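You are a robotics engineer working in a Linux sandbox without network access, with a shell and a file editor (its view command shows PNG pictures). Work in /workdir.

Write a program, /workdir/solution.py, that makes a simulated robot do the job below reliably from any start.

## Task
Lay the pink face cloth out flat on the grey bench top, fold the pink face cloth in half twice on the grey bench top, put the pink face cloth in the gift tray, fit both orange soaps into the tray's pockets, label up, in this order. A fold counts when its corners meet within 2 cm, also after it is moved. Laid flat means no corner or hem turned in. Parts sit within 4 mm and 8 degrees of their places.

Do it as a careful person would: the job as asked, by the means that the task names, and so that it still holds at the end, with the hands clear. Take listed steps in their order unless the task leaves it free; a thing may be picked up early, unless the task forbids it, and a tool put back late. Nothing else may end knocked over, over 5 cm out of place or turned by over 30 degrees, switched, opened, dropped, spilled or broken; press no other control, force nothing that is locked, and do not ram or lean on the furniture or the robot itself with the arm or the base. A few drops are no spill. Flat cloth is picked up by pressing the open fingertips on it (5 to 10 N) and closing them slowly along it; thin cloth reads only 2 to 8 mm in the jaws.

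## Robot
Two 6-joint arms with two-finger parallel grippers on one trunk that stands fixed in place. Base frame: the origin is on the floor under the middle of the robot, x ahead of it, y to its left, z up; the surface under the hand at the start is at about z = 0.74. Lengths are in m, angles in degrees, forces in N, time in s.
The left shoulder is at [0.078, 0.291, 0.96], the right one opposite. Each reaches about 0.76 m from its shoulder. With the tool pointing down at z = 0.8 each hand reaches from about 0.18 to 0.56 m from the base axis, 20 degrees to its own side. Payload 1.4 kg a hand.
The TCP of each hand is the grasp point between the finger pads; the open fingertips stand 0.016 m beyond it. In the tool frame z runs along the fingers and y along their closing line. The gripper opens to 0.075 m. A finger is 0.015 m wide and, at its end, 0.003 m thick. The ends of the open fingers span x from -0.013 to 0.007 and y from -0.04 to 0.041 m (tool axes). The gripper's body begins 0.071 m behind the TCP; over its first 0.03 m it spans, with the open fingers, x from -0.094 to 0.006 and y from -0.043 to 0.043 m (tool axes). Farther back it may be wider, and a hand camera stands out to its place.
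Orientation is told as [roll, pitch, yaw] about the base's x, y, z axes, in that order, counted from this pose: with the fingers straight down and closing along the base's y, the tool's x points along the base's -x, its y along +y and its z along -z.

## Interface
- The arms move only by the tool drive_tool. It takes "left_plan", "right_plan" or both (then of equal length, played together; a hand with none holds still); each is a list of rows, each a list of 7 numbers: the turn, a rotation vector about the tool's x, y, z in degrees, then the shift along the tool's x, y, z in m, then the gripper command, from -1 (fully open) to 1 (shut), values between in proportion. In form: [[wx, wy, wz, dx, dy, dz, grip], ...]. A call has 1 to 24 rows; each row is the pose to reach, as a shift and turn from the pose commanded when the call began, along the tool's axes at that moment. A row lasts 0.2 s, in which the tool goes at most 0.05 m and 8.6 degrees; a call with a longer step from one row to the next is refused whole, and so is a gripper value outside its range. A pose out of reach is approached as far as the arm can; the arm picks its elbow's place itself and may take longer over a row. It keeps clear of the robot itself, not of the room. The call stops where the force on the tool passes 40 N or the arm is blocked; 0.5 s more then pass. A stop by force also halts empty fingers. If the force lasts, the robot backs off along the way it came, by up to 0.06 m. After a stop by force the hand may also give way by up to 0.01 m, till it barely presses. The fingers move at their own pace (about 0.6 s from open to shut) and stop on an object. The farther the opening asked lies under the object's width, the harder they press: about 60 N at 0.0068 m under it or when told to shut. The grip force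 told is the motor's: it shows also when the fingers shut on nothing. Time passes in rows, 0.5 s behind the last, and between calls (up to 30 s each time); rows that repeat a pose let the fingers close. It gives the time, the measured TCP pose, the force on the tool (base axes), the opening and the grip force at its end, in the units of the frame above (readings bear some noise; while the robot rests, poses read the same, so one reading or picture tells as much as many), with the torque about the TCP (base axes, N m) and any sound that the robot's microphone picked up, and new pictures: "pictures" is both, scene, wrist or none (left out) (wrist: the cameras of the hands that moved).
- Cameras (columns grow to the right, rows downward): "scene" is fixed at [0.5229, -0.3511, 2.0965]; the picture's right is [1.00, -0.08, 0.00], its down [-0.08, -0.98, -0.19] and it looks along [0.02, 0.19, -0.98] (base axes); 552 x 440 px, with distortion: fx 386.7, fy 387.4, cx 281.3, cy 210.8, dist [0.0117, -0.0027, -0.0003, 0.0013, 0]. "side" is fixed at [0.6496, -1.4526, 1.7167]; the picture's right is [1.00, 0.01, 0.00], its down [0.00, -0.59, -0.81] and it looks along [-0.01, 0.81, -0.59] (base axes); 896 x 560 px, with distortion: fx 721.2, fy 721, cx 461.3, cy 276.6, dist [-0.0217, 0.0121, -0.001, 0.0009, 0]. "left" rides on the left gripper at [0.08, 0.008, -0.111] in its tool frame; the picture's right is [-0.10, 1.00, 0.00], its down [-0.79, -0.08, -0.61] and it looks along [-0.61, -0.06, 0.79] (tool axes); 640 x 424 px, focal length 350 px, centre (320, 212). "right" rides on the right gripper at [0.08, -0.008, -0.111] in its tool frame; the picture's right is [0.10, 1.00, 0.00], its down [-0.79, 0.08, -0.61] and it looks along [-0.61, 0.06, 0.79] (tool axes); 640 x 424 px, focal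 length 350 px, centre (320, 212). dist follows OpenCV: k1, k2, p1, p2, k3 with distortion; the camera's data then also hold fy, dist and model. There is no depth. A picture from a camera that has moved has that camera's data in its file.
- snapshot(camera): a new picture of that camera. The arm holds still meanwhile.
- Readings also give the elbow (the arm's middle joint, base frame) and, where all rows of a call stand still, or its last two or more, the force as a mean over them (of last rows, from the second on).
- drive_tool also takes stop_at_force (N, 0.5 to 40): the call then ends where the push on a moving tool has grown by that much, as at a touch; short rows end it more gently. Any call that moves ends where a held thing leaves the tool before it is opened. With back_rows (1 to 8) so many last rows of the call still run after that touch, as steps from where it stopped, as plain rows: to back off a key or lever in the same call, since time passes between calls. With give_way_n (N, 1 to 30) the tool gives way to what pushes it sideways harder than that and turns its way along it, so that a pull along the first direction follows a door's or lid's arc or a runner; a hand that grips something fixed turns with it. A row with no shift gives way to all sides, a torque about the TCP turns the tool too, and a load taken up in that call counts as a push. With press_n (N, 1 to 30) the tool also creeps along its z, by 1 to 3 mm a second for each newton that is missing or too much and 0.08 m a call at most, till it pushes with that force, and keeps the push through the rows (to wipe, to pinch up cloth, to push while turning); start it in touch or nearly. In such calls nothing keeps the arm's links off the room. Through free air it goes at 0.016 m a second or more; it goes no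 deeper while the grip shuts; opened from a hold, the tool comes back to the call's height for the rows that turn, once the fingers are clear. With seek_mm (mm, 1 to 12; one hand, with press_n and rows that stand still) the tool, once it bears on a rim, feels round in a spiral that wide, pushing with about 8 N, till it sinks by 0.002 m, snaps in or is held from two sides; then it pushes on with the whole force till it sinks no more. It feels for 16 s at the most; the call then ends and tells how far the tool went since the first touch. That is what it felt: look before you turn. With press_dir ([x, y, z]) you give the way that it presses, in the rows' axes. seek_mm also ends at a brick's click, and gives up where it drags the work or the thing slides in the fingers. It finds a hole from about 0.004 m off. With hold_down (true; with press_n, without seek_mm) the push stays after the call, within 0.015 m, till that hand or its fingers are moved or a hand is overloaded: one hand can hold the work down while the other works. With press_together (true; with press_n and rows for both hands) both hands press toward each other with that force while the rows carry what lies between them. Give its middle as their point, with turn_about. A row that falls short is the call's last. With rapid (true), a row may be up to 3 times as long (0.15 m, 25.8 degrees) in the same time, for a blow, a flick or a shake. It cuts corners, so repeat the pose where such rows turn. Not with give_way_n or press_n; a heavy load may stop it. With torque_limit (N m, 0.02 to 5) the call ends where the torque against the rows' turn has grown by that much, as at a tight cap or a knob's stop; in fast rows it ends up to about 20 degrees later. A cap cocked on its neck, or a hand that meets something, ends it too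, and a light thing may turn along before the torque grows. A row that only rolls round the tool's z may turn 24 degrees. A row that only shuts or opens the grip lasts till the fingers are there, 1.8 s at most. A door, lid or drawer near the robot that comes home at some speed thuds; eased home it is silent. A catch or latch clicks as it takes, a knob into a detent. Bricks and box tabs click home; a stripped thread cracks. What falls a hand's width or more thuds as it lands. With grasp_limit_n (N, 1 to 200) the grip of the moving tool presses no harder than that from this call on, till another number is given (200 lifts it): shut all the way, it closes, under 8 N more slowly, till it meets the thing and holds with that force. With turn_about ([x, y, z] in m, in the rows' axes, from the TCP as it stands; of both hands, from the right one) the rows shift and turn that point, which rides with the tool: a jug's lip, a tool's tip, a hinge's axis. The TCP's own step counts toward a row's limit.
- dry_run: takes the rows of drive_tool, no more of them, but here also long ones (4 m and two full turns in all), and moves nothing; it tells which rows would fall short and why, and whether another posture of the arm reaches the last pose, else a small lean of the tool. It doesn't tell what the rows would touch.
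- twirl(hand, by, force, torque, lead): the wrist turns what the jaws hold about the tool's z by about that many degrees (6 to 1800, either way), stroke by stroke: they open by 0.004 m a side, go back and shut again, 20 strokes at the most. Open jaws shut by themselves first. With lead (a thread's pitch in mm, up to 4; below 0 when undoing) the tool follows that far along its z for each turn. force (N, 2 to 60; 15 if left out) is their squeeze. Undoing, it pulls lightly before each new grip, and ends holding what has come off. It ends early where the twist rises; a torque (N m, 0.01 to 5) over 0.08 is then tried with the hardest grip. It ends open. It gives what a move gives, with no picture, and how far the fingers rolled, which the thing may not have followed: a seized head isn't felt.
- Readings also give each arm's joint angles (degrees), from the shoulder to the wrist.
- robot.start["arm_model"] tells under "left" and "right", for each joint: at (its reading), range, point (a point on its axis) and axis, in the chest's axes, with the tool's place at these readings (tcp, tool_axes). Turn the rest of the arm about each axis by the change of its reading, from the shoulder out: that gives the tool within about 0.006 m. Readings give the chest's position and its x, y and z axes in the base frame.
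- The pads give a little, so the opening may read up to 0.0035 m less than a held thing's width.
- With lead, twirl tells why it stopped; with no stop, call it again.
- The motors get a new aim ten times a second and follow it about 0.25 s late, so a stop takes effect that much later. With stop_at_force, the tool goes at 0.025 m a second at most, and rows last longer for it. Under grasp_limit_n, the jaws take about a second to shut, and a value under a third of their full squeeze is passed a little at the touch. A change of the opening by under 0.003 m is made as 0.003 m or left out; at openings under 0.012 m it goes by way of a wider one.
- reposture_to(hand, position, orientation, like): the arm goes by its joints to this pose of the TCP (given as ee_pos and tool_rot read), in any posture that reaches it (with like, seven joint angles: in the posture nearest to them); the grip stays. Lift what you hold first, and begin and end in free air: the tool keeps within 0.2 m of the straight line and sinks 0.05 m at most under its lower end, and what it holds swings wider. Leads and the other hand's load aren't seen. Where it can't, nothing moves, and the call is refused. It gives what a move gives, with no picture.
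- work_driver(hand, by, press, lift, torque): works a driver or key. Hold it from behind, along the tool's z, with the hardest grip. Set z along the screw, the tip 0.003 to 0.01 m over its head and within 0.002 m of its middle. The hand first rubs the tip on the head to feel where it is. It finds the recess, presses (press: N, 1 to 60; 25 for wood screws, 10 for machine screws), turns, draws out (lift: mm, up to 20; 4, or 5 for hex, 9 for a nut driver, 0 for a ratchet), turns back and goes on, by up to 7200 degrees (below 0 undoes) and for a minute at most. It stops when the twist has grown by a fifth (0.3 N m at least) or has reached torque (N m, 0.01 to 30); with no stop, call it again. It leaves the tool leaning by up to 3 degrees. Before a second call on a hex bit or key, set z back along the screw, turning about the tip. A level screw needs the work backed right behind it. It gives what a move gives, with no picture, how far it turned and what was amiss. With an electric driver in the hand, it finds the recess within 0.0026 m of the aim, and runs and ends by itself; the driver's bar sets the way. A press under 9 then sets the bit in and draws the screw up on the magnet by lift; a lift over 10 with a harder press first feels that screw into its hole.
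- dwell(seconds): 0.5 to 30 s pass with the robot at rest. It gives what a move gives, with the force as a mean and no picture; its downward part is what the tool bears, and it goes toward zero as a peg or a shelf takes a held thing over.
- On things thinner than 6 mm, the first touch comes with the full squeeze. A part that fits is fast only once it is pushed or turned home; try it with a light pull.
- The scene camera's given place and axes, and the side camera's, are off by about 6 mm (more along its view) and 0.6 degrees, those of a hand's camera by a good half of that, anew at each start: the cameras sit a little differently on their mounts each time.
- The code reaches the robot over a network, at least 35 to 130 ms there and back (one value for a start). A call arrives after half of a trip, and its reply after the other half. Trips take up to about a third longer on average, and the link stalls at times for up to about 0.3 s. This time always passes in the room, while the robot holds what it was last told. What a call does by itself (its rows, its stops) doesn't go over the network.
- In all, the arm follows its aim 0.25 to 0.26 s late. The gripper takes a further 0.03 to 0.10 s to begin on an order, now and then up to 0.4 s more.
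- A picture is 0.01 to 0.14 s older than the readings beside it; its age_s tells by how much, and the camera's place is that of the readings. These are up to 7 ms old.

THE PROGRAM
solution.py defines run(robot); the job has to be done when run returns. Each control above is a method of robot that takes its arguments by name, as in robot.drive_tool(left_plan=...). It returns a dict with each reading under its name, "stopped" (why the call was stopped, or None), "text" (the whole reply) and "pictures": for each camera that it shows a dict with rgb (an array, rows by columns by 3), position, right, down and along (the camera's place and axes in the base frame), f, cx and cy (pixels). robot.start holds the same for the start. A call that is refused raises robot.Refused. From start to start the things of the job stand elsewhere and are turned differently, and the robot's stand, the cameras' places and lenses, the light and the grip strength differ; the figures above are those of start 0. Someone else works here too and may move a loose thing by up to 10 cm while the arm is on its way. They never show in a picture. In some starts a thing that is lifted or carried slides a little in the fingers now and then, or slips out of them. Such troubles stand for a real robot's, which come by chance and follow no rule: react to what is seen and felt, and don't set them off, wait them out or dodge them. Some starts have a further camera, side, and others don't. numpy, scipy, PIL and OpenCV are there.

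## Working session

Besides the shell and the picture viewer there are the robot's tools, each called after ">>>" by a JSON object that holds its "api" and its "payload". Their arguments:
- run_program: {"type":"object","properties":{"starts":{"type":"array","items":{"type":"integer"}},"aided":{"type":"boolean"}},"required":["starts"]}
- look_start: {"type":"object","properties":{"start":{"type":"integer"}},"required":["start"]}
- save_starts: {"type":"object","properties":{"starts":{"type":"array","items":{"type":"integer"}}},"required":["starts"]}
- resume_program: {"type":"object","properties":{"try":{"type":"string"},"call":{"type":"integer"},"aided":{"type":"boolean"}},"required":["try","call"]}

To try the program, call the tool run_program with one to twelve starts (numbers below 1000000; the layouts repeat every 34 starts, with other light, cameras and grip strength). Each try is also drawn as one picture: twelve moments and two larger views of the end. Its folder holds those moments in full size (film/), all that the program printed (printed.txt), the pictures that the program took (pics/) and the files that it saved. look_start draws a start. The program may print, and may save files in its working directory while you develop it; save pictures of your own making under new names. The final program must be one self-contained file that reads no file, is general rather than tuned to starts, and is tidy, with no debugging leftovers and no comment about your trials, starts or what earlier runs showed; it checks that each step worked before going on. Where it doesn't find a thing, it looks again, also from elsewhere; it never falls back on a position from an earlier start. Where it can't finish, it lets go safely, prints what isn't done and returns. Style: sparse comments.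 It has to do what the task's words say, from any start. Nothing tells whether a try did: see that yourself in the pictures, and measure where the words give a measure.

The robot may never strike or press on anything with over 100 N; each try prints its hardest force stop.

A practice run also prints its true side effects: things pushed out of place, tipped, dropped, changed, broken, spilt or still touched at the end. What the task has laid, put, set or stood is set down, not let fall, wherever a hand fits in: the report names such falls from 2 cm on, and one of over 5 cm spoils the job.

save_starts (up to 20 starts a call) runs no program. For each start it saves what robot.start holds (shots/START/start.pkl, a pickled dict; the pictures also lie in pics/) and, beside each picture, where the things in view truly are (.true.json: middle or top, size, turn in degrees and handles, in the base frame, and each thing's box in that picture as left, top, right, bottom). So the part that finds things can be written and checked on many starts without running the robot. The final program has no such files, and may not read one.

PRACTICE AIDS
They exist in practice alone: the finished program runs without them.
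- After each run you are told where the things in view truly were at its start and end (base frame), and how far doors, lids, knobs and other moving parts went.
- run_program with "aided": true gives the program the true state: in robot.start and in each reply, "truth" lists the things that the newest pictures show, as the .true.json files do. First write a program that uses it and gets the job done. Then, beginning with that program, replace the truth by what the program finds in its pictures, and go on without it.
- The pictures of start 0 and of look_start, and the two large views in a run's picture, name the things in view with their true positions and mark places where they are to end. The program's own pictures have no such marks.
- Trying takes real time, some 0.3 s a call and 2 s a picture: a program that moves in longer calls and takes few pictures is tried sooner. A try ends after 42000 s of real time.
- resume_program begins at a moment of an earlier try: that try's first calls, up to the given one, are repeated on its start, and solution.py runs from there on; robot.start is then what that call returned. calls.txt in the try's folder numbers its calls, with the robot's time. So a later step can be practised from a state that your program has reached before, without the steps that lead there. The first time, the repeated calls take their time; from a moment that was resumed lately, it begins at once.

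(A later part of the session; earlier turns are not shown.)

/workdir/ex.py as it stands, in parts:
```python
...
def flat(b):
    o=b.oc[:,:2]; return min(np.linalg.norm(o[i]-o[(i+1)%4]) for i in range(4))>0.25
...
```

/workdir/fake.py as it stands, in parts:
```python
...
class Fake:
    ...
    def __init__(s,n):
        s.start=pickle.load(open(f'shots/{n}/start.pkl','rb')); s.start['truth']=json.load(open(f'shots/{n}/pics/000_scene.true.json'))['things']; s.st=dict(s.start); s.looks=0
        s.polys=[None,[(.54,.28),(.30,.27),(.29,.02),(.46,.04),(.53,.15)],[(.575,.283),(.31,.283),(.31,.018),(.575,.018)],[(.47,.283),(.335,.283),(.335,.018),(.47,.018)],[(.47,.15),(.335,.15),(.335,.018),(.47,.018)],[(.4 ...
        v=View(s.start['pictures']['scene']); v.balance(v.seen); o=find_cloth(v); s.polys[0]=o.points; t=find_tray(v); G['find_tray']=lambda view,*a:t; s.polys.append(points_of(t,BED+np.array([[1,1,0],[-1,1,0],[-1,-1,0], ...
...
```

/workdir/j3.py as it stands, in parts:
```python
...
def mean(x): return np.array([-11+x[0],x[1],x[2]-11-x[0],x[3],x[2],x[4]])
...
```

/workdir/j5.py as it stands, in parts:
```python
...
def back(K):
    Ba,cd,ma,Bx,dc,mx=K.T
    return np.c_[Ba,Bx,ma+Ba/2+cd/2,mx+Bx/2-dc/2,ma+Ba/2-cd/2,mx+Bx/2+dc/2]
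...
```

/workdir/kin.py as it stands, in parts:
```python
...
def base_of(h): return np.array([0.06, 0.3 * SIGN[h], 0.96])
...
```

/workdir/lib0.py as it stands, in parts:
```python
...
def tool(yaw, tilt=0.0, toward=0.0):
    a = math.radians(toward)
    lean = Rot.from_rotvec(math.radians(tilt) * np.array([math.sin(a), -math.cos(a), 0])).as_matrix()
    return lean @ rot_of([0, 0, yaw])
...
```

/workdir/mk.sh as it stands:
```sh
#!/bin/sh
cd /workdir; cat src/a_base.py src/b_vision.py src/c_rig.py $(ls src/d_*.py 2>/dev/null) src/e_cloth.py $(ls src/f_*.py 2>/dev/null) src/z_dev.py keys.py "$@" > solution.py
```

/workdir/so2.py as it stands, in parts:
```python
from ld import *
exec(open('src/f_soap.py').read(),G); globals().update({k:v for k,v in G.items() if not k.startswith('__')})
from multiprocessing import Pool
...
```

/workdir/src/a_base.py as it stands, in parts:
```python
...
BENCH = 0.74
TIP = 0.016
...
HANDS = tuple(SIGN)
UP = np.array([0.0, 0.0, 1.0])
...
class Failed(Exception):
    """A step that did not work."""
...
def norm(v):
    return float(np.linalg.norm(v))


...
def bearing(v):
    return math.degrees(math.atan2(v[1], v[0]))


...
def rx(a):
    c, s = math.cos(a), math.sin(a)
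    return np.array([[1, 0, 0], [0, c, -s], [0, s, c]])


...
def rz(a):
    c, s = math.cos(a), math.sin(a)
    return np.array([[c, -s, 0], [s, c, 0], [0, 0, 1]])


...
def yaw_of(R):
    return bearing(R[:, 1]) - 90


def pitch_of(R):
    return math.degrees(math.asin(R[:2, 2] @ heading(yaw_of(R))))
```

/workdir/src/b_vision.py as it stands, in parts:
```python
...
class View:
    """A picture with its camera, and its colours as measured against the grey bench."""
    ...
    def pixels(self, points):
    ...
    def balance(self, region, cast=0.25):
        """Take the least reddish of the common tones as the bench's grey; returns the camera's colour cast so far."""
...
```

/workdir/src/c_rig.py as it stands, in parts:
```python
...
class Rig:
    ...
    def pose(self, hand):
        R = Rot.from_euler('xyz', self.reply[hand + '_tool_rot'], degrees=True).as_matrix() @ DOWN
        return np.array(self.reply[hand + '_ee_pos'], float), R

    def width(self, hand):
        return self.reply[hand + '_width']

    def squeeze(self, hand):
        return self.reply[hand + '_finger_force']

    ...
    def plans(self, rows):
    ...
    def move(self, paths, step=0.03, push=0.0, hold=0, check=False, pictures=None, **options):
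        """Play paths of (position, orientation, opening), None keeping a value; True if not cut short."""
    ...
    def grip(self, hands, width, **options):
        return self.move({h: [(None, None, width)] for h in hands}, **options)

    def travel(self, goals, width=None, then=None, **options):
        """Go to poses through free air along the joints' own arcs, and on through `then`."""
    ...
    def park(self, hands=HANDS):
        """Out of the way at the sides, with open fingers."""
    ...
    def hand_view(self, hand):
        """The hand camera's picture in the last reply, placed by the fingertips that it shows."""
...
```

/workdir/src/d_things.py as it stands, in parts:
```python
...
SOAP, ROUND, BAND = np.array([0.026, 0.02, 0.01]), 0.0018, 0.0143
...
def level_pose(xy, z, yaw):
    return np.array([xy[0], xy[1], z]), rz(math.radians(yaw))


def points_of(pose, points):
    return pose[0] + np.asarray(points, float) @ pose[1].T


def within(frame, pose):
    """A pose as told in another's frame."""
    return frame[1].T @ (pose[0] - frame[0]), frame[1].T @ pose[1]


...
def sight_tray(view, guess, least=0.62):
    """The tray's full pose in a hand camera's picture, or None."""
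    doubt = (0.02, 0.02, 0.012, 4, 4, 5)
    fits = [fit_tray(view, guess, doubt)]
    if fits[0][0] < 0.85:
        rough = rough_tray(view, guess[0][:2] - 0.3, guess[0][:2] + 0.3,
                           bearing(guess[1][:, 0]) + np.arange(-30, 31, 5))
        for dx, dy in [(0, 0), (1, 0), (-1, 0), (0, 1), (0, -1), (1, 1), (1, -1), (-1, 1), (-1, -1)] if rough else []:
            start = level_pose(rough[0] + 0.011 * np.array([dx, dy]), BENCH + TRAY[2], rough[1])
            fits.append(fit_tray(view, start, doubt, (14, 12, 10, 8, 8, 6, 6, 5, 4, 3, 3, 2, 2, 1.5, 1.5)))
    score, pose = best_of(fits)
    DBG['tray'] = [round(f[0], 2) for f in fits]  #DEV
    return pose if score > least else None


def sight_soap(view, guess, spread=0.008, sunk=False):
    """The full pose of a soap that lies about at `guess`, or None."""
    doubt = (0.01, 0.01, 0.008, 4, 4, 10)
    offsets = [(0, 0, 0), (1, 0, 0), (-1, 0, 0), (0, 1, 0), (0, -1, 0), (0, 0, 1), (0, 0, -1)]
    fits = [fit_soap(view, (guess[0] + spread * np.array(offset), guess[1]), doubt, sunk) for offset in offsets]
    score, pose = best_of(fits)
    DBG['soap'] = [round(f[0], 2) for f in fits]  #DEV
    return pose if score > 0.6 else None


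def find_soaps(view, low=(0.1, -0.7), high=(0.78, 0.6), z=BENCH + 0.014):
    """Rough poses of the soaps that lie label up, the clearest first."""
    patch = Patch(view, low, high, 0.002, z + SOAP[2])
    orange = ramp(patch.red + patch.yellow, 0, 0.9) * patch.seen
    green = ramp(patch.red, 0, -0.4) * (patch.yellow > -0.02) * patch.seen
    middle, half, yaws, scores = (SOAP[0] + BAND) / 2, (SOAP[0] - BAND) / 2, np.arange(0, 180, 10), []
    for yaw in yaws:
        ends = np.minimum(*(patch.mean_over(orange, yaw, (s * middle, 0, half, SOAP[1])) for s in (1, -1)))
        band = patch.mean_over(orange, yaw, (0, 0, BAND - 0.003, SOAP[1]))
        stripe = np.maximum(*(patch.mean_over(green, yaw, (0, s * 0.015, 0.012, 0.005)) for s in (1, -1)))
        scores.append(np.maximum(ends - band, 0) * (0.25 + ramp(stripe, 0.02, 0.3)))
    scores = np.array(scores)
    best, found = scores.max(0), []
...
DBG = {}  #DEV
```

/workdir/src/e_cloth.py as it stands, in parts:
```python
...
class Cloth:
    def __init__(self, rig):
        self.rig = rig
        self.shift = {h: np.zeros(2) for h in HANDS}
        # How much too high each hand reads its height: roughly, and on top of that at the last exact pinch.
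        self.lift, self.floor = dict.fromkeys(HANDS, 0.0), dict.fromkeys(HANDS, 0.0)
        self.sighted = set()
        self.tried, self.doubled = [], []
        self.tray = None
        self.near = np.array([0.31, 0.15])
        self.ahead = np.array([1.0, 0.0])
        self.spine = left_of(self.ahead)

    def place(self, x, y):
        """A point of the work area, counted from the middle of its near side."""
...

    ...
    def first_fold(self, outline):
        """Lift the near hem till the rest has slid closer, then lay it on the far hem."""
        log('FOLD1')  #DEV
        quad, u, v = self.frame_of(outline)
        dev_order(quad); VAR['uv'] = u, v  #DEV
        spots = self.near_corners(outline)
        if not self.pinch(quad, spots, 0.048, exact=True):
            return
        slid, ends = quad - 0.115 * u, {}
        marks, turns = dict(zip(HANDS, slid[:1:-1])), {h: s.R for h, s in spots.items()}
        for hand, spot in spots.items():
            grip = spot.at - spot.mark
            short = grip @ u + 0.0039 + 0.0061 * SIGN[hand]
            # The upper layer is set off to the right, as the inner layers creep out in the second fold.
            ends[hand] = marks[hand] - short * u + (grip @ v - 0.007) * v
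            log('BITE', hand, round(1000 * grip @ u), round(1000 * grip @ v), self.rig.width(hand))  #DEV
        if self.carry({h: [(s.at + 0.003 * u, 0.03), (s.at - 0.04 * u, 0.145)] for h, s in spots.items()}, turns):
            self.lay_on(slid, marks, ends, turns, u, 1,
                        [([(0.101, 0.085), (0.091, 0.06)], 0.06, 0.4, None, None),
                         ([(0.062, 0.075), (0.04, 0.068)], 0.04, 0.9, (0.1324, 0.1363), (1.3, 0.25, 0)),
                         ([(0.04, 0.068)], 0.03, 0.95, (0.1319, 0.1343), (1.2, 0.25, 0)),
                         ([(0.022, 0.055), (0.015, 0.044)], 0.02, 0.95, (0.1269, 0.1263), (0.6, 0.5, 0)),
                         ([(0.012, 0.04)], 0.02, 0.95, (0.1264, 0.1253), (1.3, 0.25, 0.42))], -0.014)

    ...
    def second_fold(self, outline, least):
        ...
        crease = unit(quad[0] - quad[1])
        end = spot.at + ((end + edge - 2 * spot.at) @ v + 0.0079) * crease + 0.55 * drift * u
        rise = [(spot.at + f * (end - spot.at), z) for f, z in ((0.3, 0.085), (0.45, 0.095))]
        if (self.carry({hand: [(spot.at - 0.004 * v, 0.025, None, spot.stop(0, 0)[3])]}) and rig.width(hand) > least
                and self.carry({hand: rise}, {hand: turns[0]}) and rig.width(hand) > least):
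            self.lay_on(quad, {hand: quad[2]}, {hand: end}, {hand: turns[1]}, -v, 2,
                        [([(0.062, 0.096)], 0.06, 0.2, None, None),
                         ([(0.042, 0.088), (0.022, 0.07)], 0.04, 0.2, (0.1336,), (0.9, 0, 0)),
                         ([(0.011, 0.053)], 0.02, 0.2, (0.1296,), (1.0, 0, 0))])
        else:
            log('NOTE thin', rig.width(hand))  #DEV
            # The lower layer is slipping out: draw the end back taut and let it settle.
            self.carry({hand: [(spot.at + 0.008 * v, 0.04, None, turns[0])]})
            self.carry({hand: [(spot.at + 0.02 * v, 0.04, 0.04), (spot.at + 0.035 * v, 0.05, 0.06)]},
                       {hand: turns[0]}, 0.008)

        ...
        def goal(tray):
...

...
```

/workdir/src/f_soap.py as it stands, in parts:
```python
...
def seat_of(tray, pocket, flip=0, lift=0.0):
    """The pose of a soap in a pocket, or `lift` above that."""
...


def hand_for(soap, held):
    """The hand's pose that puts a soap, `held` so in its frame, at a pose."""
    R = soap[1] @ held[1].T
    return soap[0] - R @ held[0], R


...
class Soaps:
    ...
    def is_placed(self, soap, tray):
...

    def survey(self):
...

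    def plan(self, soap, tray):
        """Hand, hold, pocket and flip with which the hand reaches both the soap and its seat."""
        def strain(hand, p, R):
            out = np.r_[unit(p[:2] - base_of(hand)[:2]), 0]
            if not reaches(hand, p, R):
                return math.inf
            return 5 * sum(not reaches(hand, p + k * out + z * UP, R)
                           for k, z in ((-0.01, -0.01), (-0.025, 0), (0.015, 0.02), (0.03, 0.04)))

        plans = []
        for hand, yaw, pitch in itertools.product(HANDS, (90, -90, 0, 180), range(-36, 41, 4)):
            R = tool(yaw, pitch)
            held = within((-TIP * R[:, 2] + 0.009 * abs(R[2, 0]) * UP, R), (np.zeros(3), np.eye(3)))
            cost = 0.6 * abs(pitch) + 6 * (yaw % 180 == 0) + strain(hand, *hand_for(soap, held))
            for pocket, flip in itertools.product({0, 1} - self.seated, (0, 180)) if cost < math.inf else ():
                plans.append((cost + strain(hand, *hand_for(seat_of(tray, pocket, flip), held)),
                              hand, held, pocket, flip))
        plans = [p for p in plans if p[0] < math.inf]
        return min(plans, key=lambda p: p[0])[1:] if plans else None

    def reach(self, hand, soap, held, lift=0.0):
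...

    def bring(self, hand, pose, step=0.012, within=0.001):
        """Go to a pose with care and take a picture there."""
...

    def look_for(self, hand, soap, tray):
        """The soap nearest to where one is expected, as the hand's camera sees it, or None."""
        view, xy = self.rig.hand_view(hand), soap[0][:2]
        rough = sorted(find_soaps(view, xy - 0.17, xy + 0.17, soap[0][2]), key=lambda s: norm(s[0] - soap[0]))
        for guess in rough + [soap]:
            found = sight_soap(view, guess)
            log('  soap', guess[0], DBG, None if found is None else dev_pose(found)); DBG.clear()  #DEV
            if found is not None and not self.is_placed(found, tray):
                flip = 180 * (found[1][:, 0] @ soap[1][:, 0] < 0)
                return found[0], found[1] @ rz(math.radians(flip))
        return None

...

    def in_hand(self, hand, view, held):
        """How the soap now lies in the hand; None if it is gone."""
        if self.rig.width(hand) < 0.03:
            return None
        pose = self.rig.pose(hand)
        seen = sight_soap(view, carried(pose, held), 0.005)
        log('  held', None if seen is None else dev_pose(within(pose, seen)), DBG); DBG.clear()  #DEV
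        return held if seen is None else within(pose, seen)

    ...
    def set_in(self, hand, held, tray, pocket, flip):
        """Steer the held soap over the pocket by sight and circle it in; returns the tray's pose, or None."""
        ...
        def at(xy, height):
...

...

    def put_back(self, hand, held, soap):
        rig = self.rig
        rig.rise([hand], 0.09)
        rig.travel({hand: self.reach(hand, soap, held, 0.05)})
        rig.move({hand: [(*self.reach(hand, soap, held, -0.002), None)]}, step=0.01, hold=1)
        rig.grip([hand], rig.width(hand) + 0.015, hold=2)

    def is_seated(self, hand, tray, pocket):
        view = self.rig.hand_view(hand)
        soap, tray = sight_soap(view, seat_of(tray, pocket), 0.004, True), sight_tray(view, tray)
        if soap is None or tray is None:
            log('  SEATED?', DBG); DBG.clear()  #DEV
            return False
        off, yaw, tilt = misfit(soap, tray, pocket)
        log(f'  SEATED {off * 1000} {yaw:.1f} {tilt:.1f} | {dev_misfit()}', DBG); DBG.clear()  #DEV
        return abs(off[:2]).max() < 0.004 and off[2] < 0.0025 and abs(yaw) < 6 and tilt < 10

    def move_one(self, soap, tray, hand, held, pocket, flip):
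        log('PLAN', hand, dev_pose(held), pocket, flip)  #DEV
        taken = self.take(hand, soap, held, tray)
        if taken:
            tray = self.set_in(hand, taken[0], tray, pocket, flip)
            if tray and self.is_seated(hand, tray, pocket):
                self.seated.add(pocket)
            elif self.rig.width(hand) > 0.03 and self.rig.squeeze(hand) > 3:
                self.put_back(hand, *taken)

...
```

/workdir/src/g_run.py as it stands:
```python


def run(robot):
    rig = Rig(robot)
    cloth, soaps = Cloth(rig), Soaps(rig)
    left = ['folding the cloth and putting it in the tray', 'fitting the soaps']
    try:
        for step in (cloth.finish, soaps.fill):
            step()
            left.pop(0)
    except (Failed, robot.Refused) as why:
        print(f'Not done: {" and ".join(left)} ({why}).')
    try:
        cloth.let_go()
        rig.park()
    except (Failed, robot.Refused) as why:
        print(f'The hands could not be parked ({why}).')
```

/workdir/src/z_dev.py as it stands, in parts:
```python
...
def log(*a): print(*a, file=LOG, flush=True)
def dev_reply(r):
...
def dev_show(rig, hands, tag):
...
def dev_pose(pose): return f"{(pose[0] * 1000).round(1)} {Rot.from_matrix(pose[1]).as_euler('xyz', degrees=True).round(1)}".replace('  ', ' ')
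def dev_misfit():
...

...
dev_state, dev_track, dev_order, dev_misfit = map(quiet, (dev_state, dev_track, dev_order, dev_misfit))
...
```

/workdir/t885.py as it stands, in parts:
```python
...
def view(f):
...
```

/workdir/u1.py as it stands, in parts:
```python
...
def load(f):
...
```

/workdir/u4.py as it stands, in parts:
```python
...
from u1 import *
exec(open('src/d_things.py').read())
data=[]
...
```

```bash
cd /workdir; cp src/f_soap.py v/f_soap_086.py; cp src/d_things.py v/d_things_086.py; cp src/e_cloth.py v/e_cloth_086.py; python3 - <<'E'
import re
def sub(f,a,b):
    s=open(f).read(); assert s.count(a)==1,(f,a,s.count(a)); open(f,'w').write(s.replace(a,b))
f='src/d_things.py'
sub(f,'def sight_soap(view, guess, spread=0.008, sunk=False):','def sight_soap(view, guess, spread=0.008, sunk=False, least=0.6):')
sub(f,'''    return pose if score > 0.6 else None


def find_soaps(view, low=(0.1, -0.7), high=(0.78, 0.6), z=BENCH + 0.014):
    """Rough poses of the soaps that lie label up, the clearest first."""''','''    return pose if score > least else None


def on_edge(soap):
    return abs(soap[1][2, 2]) < 0.7


def rolled(soap):
    """A soap's pose after it has rolled on the spot, from a face onto its edge or back."""
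    p, R = level_pose(soap[0], soap[0][2], bearing(soap[1][:, 0]))
    rise = (SOAP[1] - SOAP[2]) * UP
    return (p - rise, R) if on_edge(soap) else (p + rise, R @ rx(math.pi / 2))


def shows_label(view, soap):
    """Whether a soap lies with the label's green stripe on top."""
    face = SOAP * [(x, y, 1) for x in np.linspace(-0.45, 0.45, 10) for y in np.linspace(-0.9, 0.9, 19)]
    uv = view.pixels(points_of(soap, face)).astype(np.float32)
    red, green, _ = (cv2.remap(view.rgb, uv[None], None, cv2.INTER_LINEAR)[0] / view.grey).T
    DBG['label'] = round(float(np.mean(green > 1.2 * red)), 2)  #DEV
    return not on_edge(soap) and np.mean(green > 1.2 * red) > 0.04


def find_soaps(view, low=(0.1, -0.7), high=(0.78, 0.6), z=BENCH + 0.014):
    """Rough poses of the soaps, those that show their label first."""''')
f='src/f_soap.py'
sub(f,'''def hand_for(soap, held):''','''def hold_of(soap, yaw, pitch):
    """How a resting soap comes to lie in a hand that is turned by `yaw` from its length."""
    R = tool(yaw, pitch)
    return within((-TIP * R[:, 2] + 0.009 * abs(R[2, 0]) * UP, R), (np.zeros(3), rx(on_edge(soap) * math.pi / 2)))


def hand_for(soap, held):''')
sub(f,'''    def __init__(self, rig):
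        self.rig = rig
''','''    def __init__(self, rig, cloth):
        self.rig, self.cloth = rig, cloth
''')
sub(f,'''    def plan(self, soap, tray):
        """Hand, hold, pocket and flip with which the hand reaches both the soap and its seat."""''','''    def plan(self, soap, goals):
        """The easiest way to take a soap to one of the goals: (hand, grasp, the goal's key), or None."""''')
sub(f,'''            R = tool(yaw, pitch)
            held = within((-TIP * R[:, 2] + 0.009 * abs(R[2, 0]) * UP, R), (np.zeros(3), np.eye(3)))
''','''            held = hold_of(soap, yaw, pitch)
''')
sub(f,'''            for pocket, flip in itertools.product({0, 1} - self.seated, (0, 180)) if cost < math.inf else ():
                plans.append((cost + strain(hand, *hand_for(seat_of(tray, pocket, flip), held)),
                              hand, held, pocket, flip))
''','''            for key, goal in goals.items() if cost < math.inf else ():
                plans.append((cost + strain(hand, *hand_for(goal, held)), hand, (yaw, pitch), key))
''')
s=open(f).read()
a=s.index('        view, xy = self.rig.hand_view(hand), soap[0][:2]'); b=s.index('    def in_hand(')
s=s[:a]+'''        view, xy, flat = self.rig.hand_view(hand), soap[0][:2], rolled(soap) if on_edge(soap) else soap
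        rough = sorted(find_soaps(view, xy - 0.17, xy + 0.17, flat[0][2]), key=lambda s: norm(s[0] - flat[0]))
        for p, R in rough + [flat]:
            guess = p, R @ rz(math.pi * (R[:, 0] @ soap[1][:, 0] < 0))
            found = (sight_soap(view, guess, least=0.9) or sight_soap(view, rolled(guess), least=0.9)
                     or sight_soap(view, guess))
            log('  soap', guess[0], DBG, None if found is None else dev_pose(found)); DBG.clear()  #DEV
            if found and not self.is_placed(found, tray):
                return found
        return None

    def find(self, hand, soap, grasp, tray):
        """Bring the open hand just over a soap by sight; returns the soap's pose, or None."""
        held = hold_of(soap, *grasp)
        self.rig.travel({hand: self.reach(hand, soap, held, 0.11)}, 2 * abs(held[1][1]) @ SOAP + 0.018,
                        then={hand: [(*self.reach(hand, soap, held, 0.075), None)]}, hold=1, pictures='wrist')
        for look in range(4):
            seen = self.look_for(hand, soap, tray)
            if seen is None:
                return None
            soap, moved = seen, norm(seen[0] - soap[0])
            if look and moved < 0.008:
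                break
            height = (0.06 if moved > 0.06 else 0.026) + 0.01 * on_edge(soap)
            self.bring(hand, self.reach(hand, soap, hold_of(soap, *grasp), height), 0.02, 0.002)
        return soap

    def take(self, hand, soap, grasp, deeper=0.0):
        """Grip the soap under the hand and lift it; returns how it then lies in the hand, or None."""
        rig, held = self.rig, hold_of(soap, *grasp)
        self.bring(hand, self.reach(hand, soap, held, -deeper), 0.008, 0.002)
        log('  at soap', dev_pose(within(rig.pose(hand), sight_soap(rig.hand_view(hand), soap) or soap)), 'want', dev_pose(held), DBG); DBG.clear()  #DEV
        rig.grip([hand], 0.0, hold=3, grasp_limit_n=20)
        dev_show(rig, hand, 'grip')  #DEV
        if abs(rig.width(hand) - 2 * abs(held[1][1]) @ SOAP) > 0.006:
            return None
        rig.move({hand: [(*self.reach(hand, soap, held, 0.056), None)]}, step=0.014, hold=1, pictures='wrist')
        return self.in_hand(hand, rig.hand_view(hand), held)

'''+s[b:]
a=s.index('    def put_back('); b=s.index('    def is_seated(')
s=s[:a]+'''    def put_down(self, hand, held, soap):
        rig = self.rig
        rig.rise([hand], 0.06)
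        rig.travel({hand: self.reach(hand, soap, held, 0.05)})
        rig.move({hand: [(*self.reach(hand, soap, held, -0.002), None)]}, step=0.01, hold=1)
        dev_show(rig, hand, 'down')  #DEV
        rig.grip([hand], rig.width(hand) + 0.015, hold=2)
        rig.rise([hand], 0.1)

'''+s[b:]
a=s.index('    def move_one(')
s=s[:a]+'''    def set_out(self, soap, tray):
        """Move a soap to where the cloth has lain, its length toward the left arm; returns its pose, or None."""
        xy = self.cloth.place(0.05, -0.07)
        goals = [level_pose(xy, BENCH + SOAP[2], bearing(xy - base_of('left')[:2]) + flip) for flip in (0, 180)]
        goals = {k: rolled(goal) if on_edge(soap) else goal for k, goal in enumerate(goals)}
        plan = self.plan(soap, goals)
        log('SETOUT', plan)  #DEV
        if not plan:
            return None
        hand, grasp, k = plan
        self.rig.park(set(HANDS) - {hand})
        self.rig.rise([hand], 0.1)
        seen = self.find(hand, soap, grasp, tray)
        held = seen and on_edge(seen) == on_edge(soap) and self.take(hand, seen, grasp)
        if not held:
            return None
        self.rig.rise([hand], 0.08)
        self.put_down(hand, held, (goals[k][0] + self.cloth.lift[hand] * UP, goals[k][1]))
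        return goals[0]

    def turn_up(self, soap, tray):
        """Roll a soap on, face by face, till its label shows: it is taken leaning one way and left leaning the other."""
        rig, hand, soap = self.rig, 'left', self.set_out(soap, tray)
        rig.park(['right'])
        for _ in range(4):
            soap = soap and self.find(hand, soap, (90, 0), tray)
            if not soap or shows_label(rig.hand_view(hand), soap):
                return
            log('TIP', on_edge(soap), DBG, [(s['centre'], s['tilt']) for s in TRUTH.get('soaps', [])]); DBG.clear()  #DEV
            held = self.take(hand, soap, (90, 40), 0.003)
            if not held:
                return
            R = tool(yaw_of(rig.arms[hand].goal[1]), pitch_of(rig.arms[hand].goal[1]) - 78) @ held[1]
            self.put_down(hand, held, (soap[0] + (abs(R[2]) @ SOAP - SOAP[2 - on_edge(soap)]) * UP, R))
            soap = rolled(soap)

    def move_one(self, soap, tray, hand, grasp, seat):
        log('PLAN', hand, grasp, seat)  #DEV
        rig, soap = self.rig, self.find(hand, soap, grasp, tray)
        if soap and not shows_label(rig.hand_view(hand), soap):
            log('NOTE no label', DBG); DBG.clear()  #DEV
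            return self.turn_up(soap, tray)
        log('  LABEL', DBG); DBG.clear()  #DEV
        held = soap and self.take(hand, soap, grasp)
        if held:
            tray = self.set_in(hand, held, tray, *seat)
            if tray and self.is_seated(hand, tray, seat[0]):
                self.seated.add(seat[0])
            elif rig.width(hand) > 0.03 and rig.squeeze(hand) > 3:
                rig.rise([hand], 0.09)
                self.put_down(hand, held, soap)

    def fill(self):
        for _ in range(10):
            tray, soaps = self.survey()
            seats = {seat: seat_of(tray, *seat) for seat in itertools.product({0, 1} - self.seated, (0, 180))}
            for soap in soaps:
                plan = self.plan(soap, seats)
                if plan:
                    self.move_one(soap, tray, *plan)
                    break
            else:
                self.set_out(soaps[0], tray)
            if len(self.seated) == 2:
                return
        raise Failed(f'{2 - len(self.seated)} of the soaps not seated')
'''
open(f,'w').write(s)
sub('src/g_run.py','    cloth, soaps = Cloth(rig), Soaps(rig)\n','    cloth = Cloth(rig)\n    soaps = Soaps(rig, cloth)\n')
f='src/e_cloth.py'
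sub(f,'(0.1296,)','(0.1262,)')
sub(f,'grip @ v - 0.007)','grip @ v - 0.0085)')
E
cat > src/x53.py <<'E'
real_run=run
def run(robot):
    dev_reply(robot.start); VAR['cap']=CAP
    n=[(2,1,2,3)[int(robot.start['pictures']['scene']['position'][0]*1e4)%4]+1]; log('VARIANT',n[0]-1)
    real=shows_label
    def fake(view,soap):
        out=real(view,soap); n[0]-=1
        return False if n[0]>=0 else True if n[0]==-1 else out
    globals()['shows_label']=fake
    try: real_run(robot)
    except Exception: log('  | EXC',traceback.format_exc()[-600:])
    log('END',NOW[0],dev_misfit())
CAP=900
E
./mk.sh src/g_run.py src/x53.py; W=0.0104 SEQ="[0,1,2,3,4,4,6]" python3 fake.py 4; grep EXC -A12 log.txt; ls runs/086_start1171/pics/273*; cat runs/086_start1171/pics/273_right.json | head -c 600; cat u1.py | head -20
```

```text
Not done: fitting the soaps (a soap is not to be seen).
4 312.6000000000001
runs/086_start1171/pics/273_right.json
runs/086_start1171/pics/273_right.png
{"position": [0.1747, -0.2452, 0.9075], "right": [-0.0142, 0.9992, -0.0359], "down": [0.8216, 0.0322, 0.5692], "along": [0.5698, -0.0214, -0.8215], "f": 349.6, "cx": 320.0, "cy": 212.0, "age_s": 0.039}import sys,glob,json,re,pickle,os
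src=open('src/a_base.py').read()+open('src/b_vision.py').read()
exec(src)
DBG={}
from mont import mont
def load(f):
    j=f[:-3]+'json'
    cam=json.load(open(j if os.path.exists(j) else os.path.dirname(f)+'/000_'+f.split('_')[-1][:-3]+'json')); cam['rgb']=cv2.imread(f)[...,::-1]; return cam
def scene(f):
    v=View(load(f)); ahead = [[0.3, -0.3, BENCH], [0.75, -0.3, BENCH], [0.75, 0.35, BENCH], [0.3, 0.35, BENCH]]
    reg=cv2.fillConvexPoly(np.zeros_like(v.seen), v.pixels(ahead).astype(np.int32), 1); v.balance(reg>0); return v
def draw(v,o,c,half=0.22):
    p=Patch(v,np.array(c)-half,np.array(c)+half,0.001)
    im=np.clip(p.rgb[...,::-1],0,255).astype(np.uint8).copy()
    if o:
        for q in o.points: cv2.circle(im,tuple(np.round((q-p.low)/p.res).astype(int).tolist()),0,(255,0,0),-1)
    return im.transpose(1,0,2)[::-1,::-1].copy(),p
if __name__=='__main__':
    ims=[]
    for a in sys.argv[2:]:
```

```bash
cd /workdir; cat > w3.py <<'E'
import sys,glob,json,re,os
exec(open('src/a_base.py').read()+open('src/b_vision.py').read()+open('src/d_things.py').read())
from multiprocessing import Pool
cv2.setNumThreads(1)
def one(d):
    fs=sorted(glob.glob(d+'/pics/*_right.png')+glob.glob(d+'/pics/*_left.png'))[-34:]; out=[]; cast=0.25
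    for f in fs:
        cam=json.load(open(f[:-3]+'json')); cam['rgb']=cv2.imread(f)[...,::-1]; v=View(cam)
        if not 0.885<v.at[2]<0.93: continue
        v.seen[330:]=0; cast=v.balance(v.seen,cast); v.seen[:]=1
        xy=(v.at+v.axes[2]*(v.at[2]-0.76)/-v.axes[2][2])[:2]
        for g in find_soaps(v,xy-0.12,xy+0.12)[:1]:
            s=sight_soap(v,g,least=0.93)
            if s: shows_label(v,s); out.append(DBG['label'])
    return d,out
if __name__=='__main__':
    ds=[d for r in sys.argv[1:] for d in sorted(glob.glob(f'runs/{r}_start*'))]
    with Pool(os.cpu_count()) as p:
        for d,o in p.imap(one,ds): print(d[5:],o)
E
nproc; time timeout 500 python3 w3.py 076 085 086
```

```text
2
076_start228 [0.15, 0.17, 0.19, 0.14, 0.16, 0.19, 0.18]
076_start229 [0.15, 0.16, 0.16, 0.22, 0.15, 0.15, 0.16, 0.16, 0.16, 0.13]
076_start230 []
076_start231 [0.14, 0.16, 0.14, 0.16, 0.15, 0.13, 0.15]
076_start232 [0.16, 0.15, 0.16, 0.16, 0.16, 0.16, 0.17, 0.16, 0.16, 0.16, 0.14, 0.16, 0.21, 0.16]
076_start233 [0.16, 0.16, 0.17, 0.15, 0.18, 0.18, 0.17, 0.16]
076_start234 [0.15, 0.15, 0.14, 0.17, 0.14, 0.16, 0.17, 0.16, 0.14, 0.16, 0.16, 0.16]
076_start235 [0.12, 0.13, 0.15, 0.14, 0.13]
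076_start236 [0.14, 0.15, 0.16, 0.16, 0.14, 0.13, 0.15]
076_start237 [0.17, 0.17, 0.15, 0.15, 0.17, 0.15, 0.15, 0.15]
076_start238 [0.16, 0.16, 0.16, 0.17, 0.12, 0.13, 0.13, 0.13]
076_start239 []
085_start1124 []
085_start1126 [0.16, 0.17, 0.14, 0.16, 0.15, 0.14]
085_start1128 [0.12, 0.17, 0.13, 0.16, 0.13, 0.14, 0.16, 0.17, 0.18, 0.17, 0.17, 0.17, 0.17, 0.17, 0.17, 0.17]
085_start1130 [0.17, 0.18, 0.2, 0.19, 0.19, 0.19, 0.2, 0.18]
085_start1132 [0.17, 0.19, 0.19, 0.17, 0.17]
085_start1133 [0.14, 0.13, 0.15, 0.17, 0.14, 0.16]
085_start1135 [0.14, 0.14, 0.13]
085_start1136 [0.14, 0.15, 0.18, 0.22, 0.19, 0.18, 0.14]
085_start1138 [0.13, 0.17, 0.18, 0.23, 0.17, 0.23, 0.17]
085_start1142 [0.15, 0.17, 0.17, 0.17, 0.15, 0.15, 0.17, 0.16]
085_start1145 [0.17, 0.14, 0.15, 0.14, 0.14, 0.15]
085_start1149 []
086_start1156 [0.13, 0.14, 0.16, 0.13]
086_start1159 [0.15, 0.16, 0.14, 0.15, 0.14]
086_start1161 [0.18, 0.19, 0.19, 0.17, 0.19, 0.18, 0.18, 0.19, 0.18, 0.2, 0.2]
086_start1163 [0.19, 0.21, 0.19, 0.19, 0.2, 0.21, 0.19]
086_start1165 [0.16, 0.16, 0.16, 0.17, 0.19, 0.19, 0.19]
086_start1168 [0.15, 0.15, 0.14, 0.16, 0.15, 0.17, 0.17, 0.21, 0.15]
086_start1171 [0.16, 0.13, 0.14, 0.13, 0.16, 0.14, 0.13, 0.15, 0.14, 0.0]
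086_start1173 [0.14, 0.17, 0.17, 0.13, 0.17, 0.17]
086_start1175 [0.14, 0.14, 0.14]
086_start1177 [0.14, 0.15, 0.13, 0.14, 0.14, 0.15]
086_start1178 [0.12, 0.14, 0.17, 0.15, 0.14, 0.13, 0.16]
086_start1180 [0.16, 0.16, 0.17, 0.16, 0.17, 0.15, 0.16, 0.14, 0.14, 0.15, 0.17, 0.17, 0.15]
real	1m11.188s
user	2m12.334s
sys	0m5.618s
```

>>> {"api": "run_program", "payload": {"starts": [1192,1194,1196,1198,1200,1201,1203,1204,1206,1210,1213,1217], "aided": true}}

```text
start 1192: the program ran to its end; ended at 431 s after 289 calls; force stops 0; side effects: none; picture: runs/087_start1192/film.png
truly, at the start (base frame, m): pink face cloth middle [0.692, 0.328, 0.758], its own corners [[0.685, 0.354, 0.743], [0.561, 0.329, 0.745], [0.607, 0.318, 0.764], [0.762, 0.249, 0.743]], 36% lying open; grey bench top top [0.595, -0.13, 0.74], turned -90.0 degrees; gift tray top [0.57, -0.204, 0.745], turned 169.0 degrees; wooden gift tray middle [0.54, -0.198, 0.756], turned 169.0 degrees; lemongrass guest soap middle [0.282, -0.236, 0.754], turned -97.0 degrees; lemongrass guest soap middle [0.273, -0.313, 0.754], turned -97.0 degrees; white soap tray middle [0.277, -0.274, 0.744], turned -97.0 degrees
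truly, at the end (base frame, m): 
Not done: fitting the soaps (a soap is not to be seen).

start 1194: the program ran to its end; ended at 558 s after 358 calls; force stops 0; side effects: none; picture: runs/087_start1194/film.png
truly, at the start (base frame, m): pink face cloth middle [0.625, 0.208, 0.755], its own corners [[0.624, 0.241, 0.742], [0.502, 0.246, 0.746], [0.527, 0.112, 0.743], [0.686, 0.118, 0.743]], 48% lying open; grey bench top top [0.545, -0.18, 0.74], turned -90.0 degrees; gift tray top [0.438, -0.208, 0.745], turned -79.0 degrees; wooden gift tray middle [0.444, -0.238, 0.756], turned -79.0 degrees; lemongrass guest soap middle [0.237, -0.267, 0.754], turned -87.0 degrees; lemongrass guest soap middle [0.24, -0.345, 0.754], turned -87.0 degrees; white soap tray middle [0.239, -0.306, 0.744], turned -87.0 degrees
truly, at the end (base frame, m): pink face cloth middle [0.451, -0.205, 0.76], its own corners [[0.527, -0.244, 0.769], [0.526, -0.259, 0.755], [0.525, -0.258, 0.748], [0.521, -0.248, 0.748]], 26% lying open; grey bench top top [0.545, -0.18, 0.74], turned -90.0 degrees; gift tray top [0.438, -0.208, 0.745], turned -79.0 degrees; wooden gift tray middle [0.444, -0.238, 0.756], turned -79.0 degrees; lemongrass guest soap middle [0.509, -0.327, 0.771], turned 11.0 degrees; lemongrass guest soap middle [0.368, 0.112, 0.76], turned 141.0 degrees; white soap tray middle [0.239, -0.306, 0.744], turned -87.0 degrees
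Not done: fitting the soaps (1 of the soaps not seated).

start 1196: the program ran to its end; ended at 910 s after 578 calls; force stops 0; side effects: none; picture: runs/087_start1196/film.png
truly, at the start (base frame, m): pink face cloth middle [0.563, 0.284, 0.758], its own corners [[0.553, 0.309, 0.742], [0.437, 0.252, 0.745], [0.486, 0.219, 0.762], [0.647, 0.232, 0.743]], 38% lying open; grey bench top top [0.545, -0.18, 0.74], turned -90.0 degrees; gift tray top [0.489, -0.25, 0.745], turned -167.0 degrees; wooden gift tray middle [0.459, -0.257, 0.756], turned -167.0 degrees; lemongrass guest soap middle [0.235, -0.226, 0.754], turned -102.0 degrees; lemongrass guest soap middle [0.219, -0.302, 0.754], turned -102.0 degrees; white soap tray middle [0.227, -0.264, 0.744], turned -102.0 degrees
truly, at the end (base frame, m): pink face cloth middle [0.373, 0.144, 0.753], its own corners [[0.45, 0.195, 0.747], [0.332, 0.135, 0.743], [0.315, 0.26, 0.743], [0.331, 0.192, 0.75]], 38% lying open; grey bench top top [0.545, -0.18, 0.74], turned -90.0 degrees; gift tray top [0.489, -0.25, 0.745], turned -167.0 degrees; wooden gift tray middle [0.459, -0.257, 0.756], turned -167.0 degrees; lemongrass guest soap middle [0.235, -0.226, 0.754], turned -102.0 degrees; lemongrass guest soap middle [0.219, -0.302, 0.754], turned -102.0 degrees; white soap tray middle [0.227, -0.264, 0.744], turned -102.0 degrees

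start 1198: the program ran to its end; ended at 437 s after 321 calls; force stops 0; side effects: none; picture: runs/087_start1198/film.png
truly, at the start (base frame, m): pink face cloth middle [0.598, 0.228, 0.756], its own corners [[0.598, 0.267, 0.743], [0.469, 0.212, 0.75], [0.531, 0.127, 0.745], [0.693, 0.175, 0.744]], 43% lying open; grey bench top top [0.545, -0.18, 0.74], turned -90.0 degrees; gift tray top [0.481, -0.342, 0.745], turned 159.0 degrees; wooden gift tray middle [0.452, -0.33, 0.756], turned 159.0 degrees; lemongrass guest soap middle [0.235, -0.284, 0.754], turned -98.0 degrees; lemongrass guest soap middle [0.224, -0.362, 0.754], turned -98.0 degrees; white soap tray middle [0.23, -0.323, 0.744], turned -98.0 degrees
truly, at the end (base frame, m): pink face cloth middle [0.492, -0.354, 0.761], its own corners [[0.518, -0.433, 0.771], [0.518, -0.438, 0.759], [0.509, -0.442, 0.748], [0.521, -0.433, 0.748]], 25% lying open; grey bench top top [0.545, -0.18, 0.74], turned -90.0 degrees; gift tray top [0.481, -0.343, 0.745], turned 158.0 degrees; wooden gift tray middle [0.452, -0.331, 0.756], turned 158.0 degrees; lemongrass guest soap middle [0.224, -0.282, 0.754], turned -103.0 degrees; lemongrass guest soap middle [0.197, -0.354, 0.754], turned -103.0 degrees; white soap tray middle [0.215, -0.32, 0.744], turned -103.0 degrees
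Not done: fitting the soaps (2 of the soaps not seated).

start 1200: the program ran to its end; ended at 620 s after 436 calls; force stops 0; side effects: none; picture: runs/087_start1200/film.png
truly, at the start (base frame, m): pink face cloth middle [0.613, 0.448, 0.758], its own corners [[0.604, 0.472, 0.743], [0.485, 0.457, 0.745], [0.521, 0.416, 0.761], [0.678, 0.367, 0.743]], 39% lying open; grey bench top top [0.595, -0.03, 0.74], turned -90.0 degrees; gift tray top [0.557, -0.184, 0.745], turned -140.0 degrees; wooden gift tray middle [0.534, -0.204, 0.756], turned -140.0 degrees; lemongrass guest soap middle [0.284, -0.129, 0.754], turned -98.0 degrees; lemongrass guest soap middle [0.274, -0.206, 0.754], turned -98.0 degrees; white soap tray middle [0.279, -0.167, 0.744], turned -98.0 degrees
truly, at the end (base frame, m): pink face cloth middle [0.569, -0.19, 0.761], its own corners [[0.567, -0.275, 0.765], [0.555, -0.281, 0.751], [0.574, -0.282, 0.748], [0.57, -0.268, 0.748]], 26% lying open; grey bench top top [0.595, -0.03, 0.74], turned -90.0 degrees; gift tray top [0.557, -0.184, 0.745], turned -140.0 degrees; wooden gift tray middle [0.533, -0.204, 0.756], turned -140.0 degrees; lemongrass guest soap middle [0.487, -0.303, 0.771], turned 130.0 degrees; lemongrass guest soap middle [0.426, -0.232, 0.771], turned -50.0 degrees; white soap tray middle [0.279, -0.167, 0.744], turned -98.0 degrees

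start 1201: the program ran to its end; ended at 463 s after 309 calls; force stops 0; side effects: none; picture: runs/087_start1201/film.png
truly, at the start (base frame, m): pink face cloth middle [0.587, 0.236, 0.757], its own corners [[0.582, 0.262, 0.743], [0.458, 0.246, 0.749], [0.508, 0.158, 0.747], [0.655, 0.157, 0.743]], 40% lying open; grey bench top top [0.595, -0.18, 0.74], turned -90.0 degrees; gift tray top [0.488, -0.293, 0.745], turned -78.0 degrees; wooden gift tray middle [0.495, -0.323, 0.756], turned -78.0 degrees; lemongrass guest soap middle [0.3, -0.281, 0.754], turned -99.0 degrees; lemongrass guest soap middle [0.289, -0.358, 0.754], turned -99.0 degrees; white soap tray middle [0.295, -0.319, 0.744], turned -99.0 degrees
truly, at the end (base frame, m): 
Not done: fitting the soaps (a soap is not to be seen).

start 1203: the program ran to its end; ended at 579 s after 375 calls; force stops 0; side effects: none; picture: runs/087_start1203/film.png
truly, at the start (base frame, m): pink face cloth middle [0.622, 0.338, 0.757], its own corners [[0.614, 0.366, 0.743], [0.495, 0.32, 0.747], [0.549, 0.249, 0.746], [0.71, 0.28, 0.743]], 41% lying open; grey bench top top [0.645, -0.13, 0.74], turned -90.0 degrees; gift tray top [0.522, -0.146, 0.745], turned -79.0 degrees; wooden gift tray middle [0.527, -0.176, 0.756], turned -79.0 degrees; lemongrass guest soap middle [0.336, -0.181, 0.754], turned -106.0 degrees; lemongrass guest soap middle [0.314, -0.256, 0.754], turned -106.0 degrees; white soap tray middle [0.325, -0.219, 0.744], turned -106.0 degrees
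truly, at the end (base frame, m): pink face cloth middle [0.521, -0.164, 0.76], its own corners [[0.481, -0.237, 0.769], [0.465, -0.237, 0.755], [0.467, -0.24, 0.749], [0.474, -0.231, 0.748]], 27% lying open; grey bench top top [0.645, -0.13, 0.74], turned -90.0 degrees; gift tray top [0.522, -0.146, 0.745], turned -79.0 degrees; wooden gift tray middle [0.527, -0.176, 0.756], turned -79.0 degrees; lemongrass guest soap middle [0.501, -0.283, 0.771], turned -169.0 degrees; lemongrass guest soap middle [0.591, -0.265, 0.771], turned 11.0 degrees; white soap tray middle [0.325, -0.219, 0.744], turned -106.0 degrees

start 1204: the program ran to its end; ended at 412 s after 280 calls; force stops 0; side effects: none; picture: runs/087_start1204/film.png
truly, at the start (base frame, m): pink face cloth middle [0.639, 0.215, 0.755], its own corners [[0.641, 0.245, 0.742], [0.519, 0.257, 0.746], [0.534, 0.127, 0.743], [0.698, 0.119, 0.743]], 48% lying open; grey bench top top [0.645, -0.23, 0.74], turned -90.0 degrees; gift tray top [0.6, -0.412, 0.745], turned 135.0 degrees; wooden gift tray middle [0.578, -0.39, 0.756], turned 135.0 degrees; lemongrass guest soap middle [0.33, -0.295, 0.754], turned -91.0 degrees; lemongrass guest soap middle [0.328, -0.373, 0.754], turned -91.0 degrees; white soap tray middle [0.329, -0.334, 0.744], turned -91.0 degrees
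truly, at the end (base frame, m): pink face cloth middle [0.608, -0.424, 0.76], its own corners [[0.607, -0.51, 0.769], [0.599, -0.514, 0.757], [0.599, -0.513, 0.748], [0.609, -0.506, 0.748]], 26% lying open; grey bench top top [0.645, -0.23, 0.74], turned -90.0 degrees; gift tray top [0.599, -0.412, 0.745], turned 136.0 degrees; wooden gift tray middle [0.577, -0.39, 0.756], turned 136.0 degrees; lemongrass guest soap middle [0.364, 0.084, 0.76], turned -38.0 degrees; lemongrass guest soap middle [0.473, -0.353, 0.771], turned -134.0 degrees; white soap tray middle [0.329, -0.334, 0.744], turned -91.0 degrees
Not done: fitting the soaps (a soap is not to be seen).

start 1206: the program ran to its end; ended at 555 s after 366 calls; force stops 0; side effects: none; picture: runs/087_start1206/film.png
truly, at the start (base frame, m): pink face cloth middle [0.574, 0.228, 0.759], its own corners [[0.565, 0.249, 0.743], [0.452, 0.186, 0.745], [0.502, 0.161, 0.762], [0.665, 0.179, 0.744]], 36% lying open; grey bench top top [0.595, -0.23, 0.74], turned -90.0 degrees; gift tray top [0.531, -0.44, 0.745], turned -158.0 degrees; wooden gift tray middle [0.502, -0.452, 0.756], turned -158.0 degrees; lemongrass guest soap middle [0.29, -0.331, 0.754], turned -90.0 degrees; lemongrass guest soap middle [0.29, -0.409, 0.754], turned -90.0 degrees; white soap tray middle [0.29, -0.37, 0.744], turned -90.0 degrees
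truly, at the end (base frame, m): pink face cloth middle [0.529, -0.451, 0.76], its own corners [[0.514, -0.536, 0.766], [0.491, -0.529, 0.762], [0.491, -0.529, 0.748], [0.505, -0.533, 0.748]], 26% lying open; grey bench top top [0.595, -0.23, 0.74], turned -90.0 degrees; gift tray top [0.531, -0.441, 0.745], turned -158.0 degrees; wooden gift tray middle [0.502, -0.453, 0.756], turned -158.0 degrees; lemongrass guest soap middle [0.426, -0.532, 0.771], turned -68.0 degrees; lemongrass guest soap middle [0.392, -0.448, 0.771], turned 112.0 degrees; white soap tray middle [0.29, -0.37, 0.744], turned -90.0 degrees

start 1210: the program ran to its end; ended at 639 s after 436 calls; force stops 0; side effects: none; picture: runs/087_start1210/film.png
truly, at the start (base frame, m): pink face cloth middle [0.581, 0.247, 0.755], its own corners [[0.58, 0.279, 0.742], [0.459, 0.284, 0.748], [0.482, 0.154, 0.743], [0.641, 0.157, 0.743]], 47% lying open; grey bench top top [0.595, -0.18, 0.74], turned -90.0 degrees; gift tray top [0.473, -0.265, 0.745], turned -90.0 degrees; wooden gift tray middle [0.473, -0.296, 0.756], turned -90.0 degrees; lemongrass guest soap middle [0.282, -0.262, 0.754], turned -102.0 degrees; lemongrass guest soap middle [0.266, -0.338, 0.754], turned -102.0 degrees; white soap tray middle [0.274, -0.3, 0.744], turned -102.0 degrees
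truly, at the end (base frame, m): pink face cloth middle [0.477, -0.27, 0.76], its own corners [[0.552, -0.313, 0.767], [0.54, -0.332, 0.759], [0.543, -0.332, 0.749], [0.543, -0.322, 0.748]], 26% lying open; grey bench top top [0.595, -0.18, 0.74], turned -90.0 degrees; gift tray top [0.473, -0.265, 0.745], turned -90.0 degrees; wooden gift tray middle [0.473, -0.296, 0.756], turned -90.0 degrees; lemongrass guest soap middle [0.519, -0.396, 0.771], turned 0.0 degrees; lemongrass guest soap middle [0.427, -0.396, 0.771], turned 1.0 degrees; white soap tray middle [0.274, -0.3, 0.744], turned -102.0 degrees

start 1213: the program ran to its end; ended at 502 s after 350 calls; force stops 1, the hardest at 40 N; side effects: none; picture: runs/087_start1213/film.png
truly, at the start (base frame, m): pink face cloth middle [0.656, 0.208, 0.756], its own corners [[0.648, 0.233, 0.743], [0.528, 0.194, 0.746], [0.586, 0.108, 0.744], [0.743, 0.146, 0.743]], 42% lying open; grey bench top top [0.595, -0.23, 0.74], turned -90.0 degrees; gift tray top [0.546, -0.365, 0.745], turned -137.0 degrees; wooden gift tray middle [0.523, -0.386, 0.756], turned -137.0 degrees; lemongrass guest soap middle [0.285, -0.326, 0.754], turned -90.0 degrees; lemongrass guest soap middle [0.285, -0.404, 0.754], turned -90.0 degrees; white soap tray middle [0.285, -0.365, 0.744], turned -90.0 degrees
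truly, at the end (base frame, m): pink face cloth middle [0.564, -0.375, 0.76], its own corners [[0.577, -0.458, 0.766], [0.563, -0.465, 0.759], [0.556, -0.461, 0.748], [0.56, -0.452, 0.748]], 26% lying open; grey bench top top [0.595, -0.23, 0.74], turned -90.0 degrees; gift tray top [0.546, -0.365, 0.745], turned -137.0 degrees; wooden gift tray middle [0.523, -0.386, 0.756], turned -137.0 degrees; lemongrass guest soap middle [0.371, 0.061, 0.75], turned -38.0 degrees; lemongrass guest soap middle [0.482, -0.489, 0.771], turned 133.0 degrees; white soap tray middle [0.285, -0.365, 0.744], turned -90.0 degrees
Not done: fitting the soaps (1 of the soaps not seated).

start 1217: the program ran to its end; ended at 421 s after 292 calls; force stops 0; side effects: none; picture: runs/087_start1217/film.png
truly, at the start (base frame, m): pink face cloth middle [0.587, 0.232, 0.757], its own corners [[0.579, 0.258, 0.743], [0.461, 0.209, 0.75], [0.521, 0.136, 0.751], [0.679, 0.175, 0.743]], 41% lying open; grey bench top top [0.545, -0.18, 0.74], turned -90.0 degrees; gift tray top [0.47, -0.244, 0.745], turned -113.0 degrees; wooden gift tray middle [0.458, -0.272, 0.756], turned -113.0 degrees; lemongrass guest soap middle [0.231, -0.26, 0.754], turned -83.0 degrees; lemongrass guest soap middle [0.241, -0.337, 0.754], turned -83.0 degrees; white soap tray middle [0.236, -0.299, 0.744], turned -83.0 degrees
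truly, at the end (base frame, m): pink face cloth middle [0.483, -0.255, 0.76], its own corners [[0.526, -0.325, 0.768], [0.515, -0.337, 0.766], [0.511, -0.339, 0.749], [0.517, -0.331, 0.748]], 26% lying open; grey bench top top [0.545, -0.18, 0.74], turned -90.0 degrees; gift tray top [0.47, -0.244, 0.745], turned -113.0 degrees; wooden gift tray middle [0.458, -0.272, 0.756], turned -113.0 degrees; lemongrass guest soap middle [0.369, 0.073, 0.75], turned 141.0 degrees; lemongrass guest soap middle [0.462, -0.383, 0.771], turned 157.0 degrees; white soap tray middle [0.236, -0.299, 0.744], turned -83.0 degrees
Not done: fitting the soaps (a soap is not to be seen).
```

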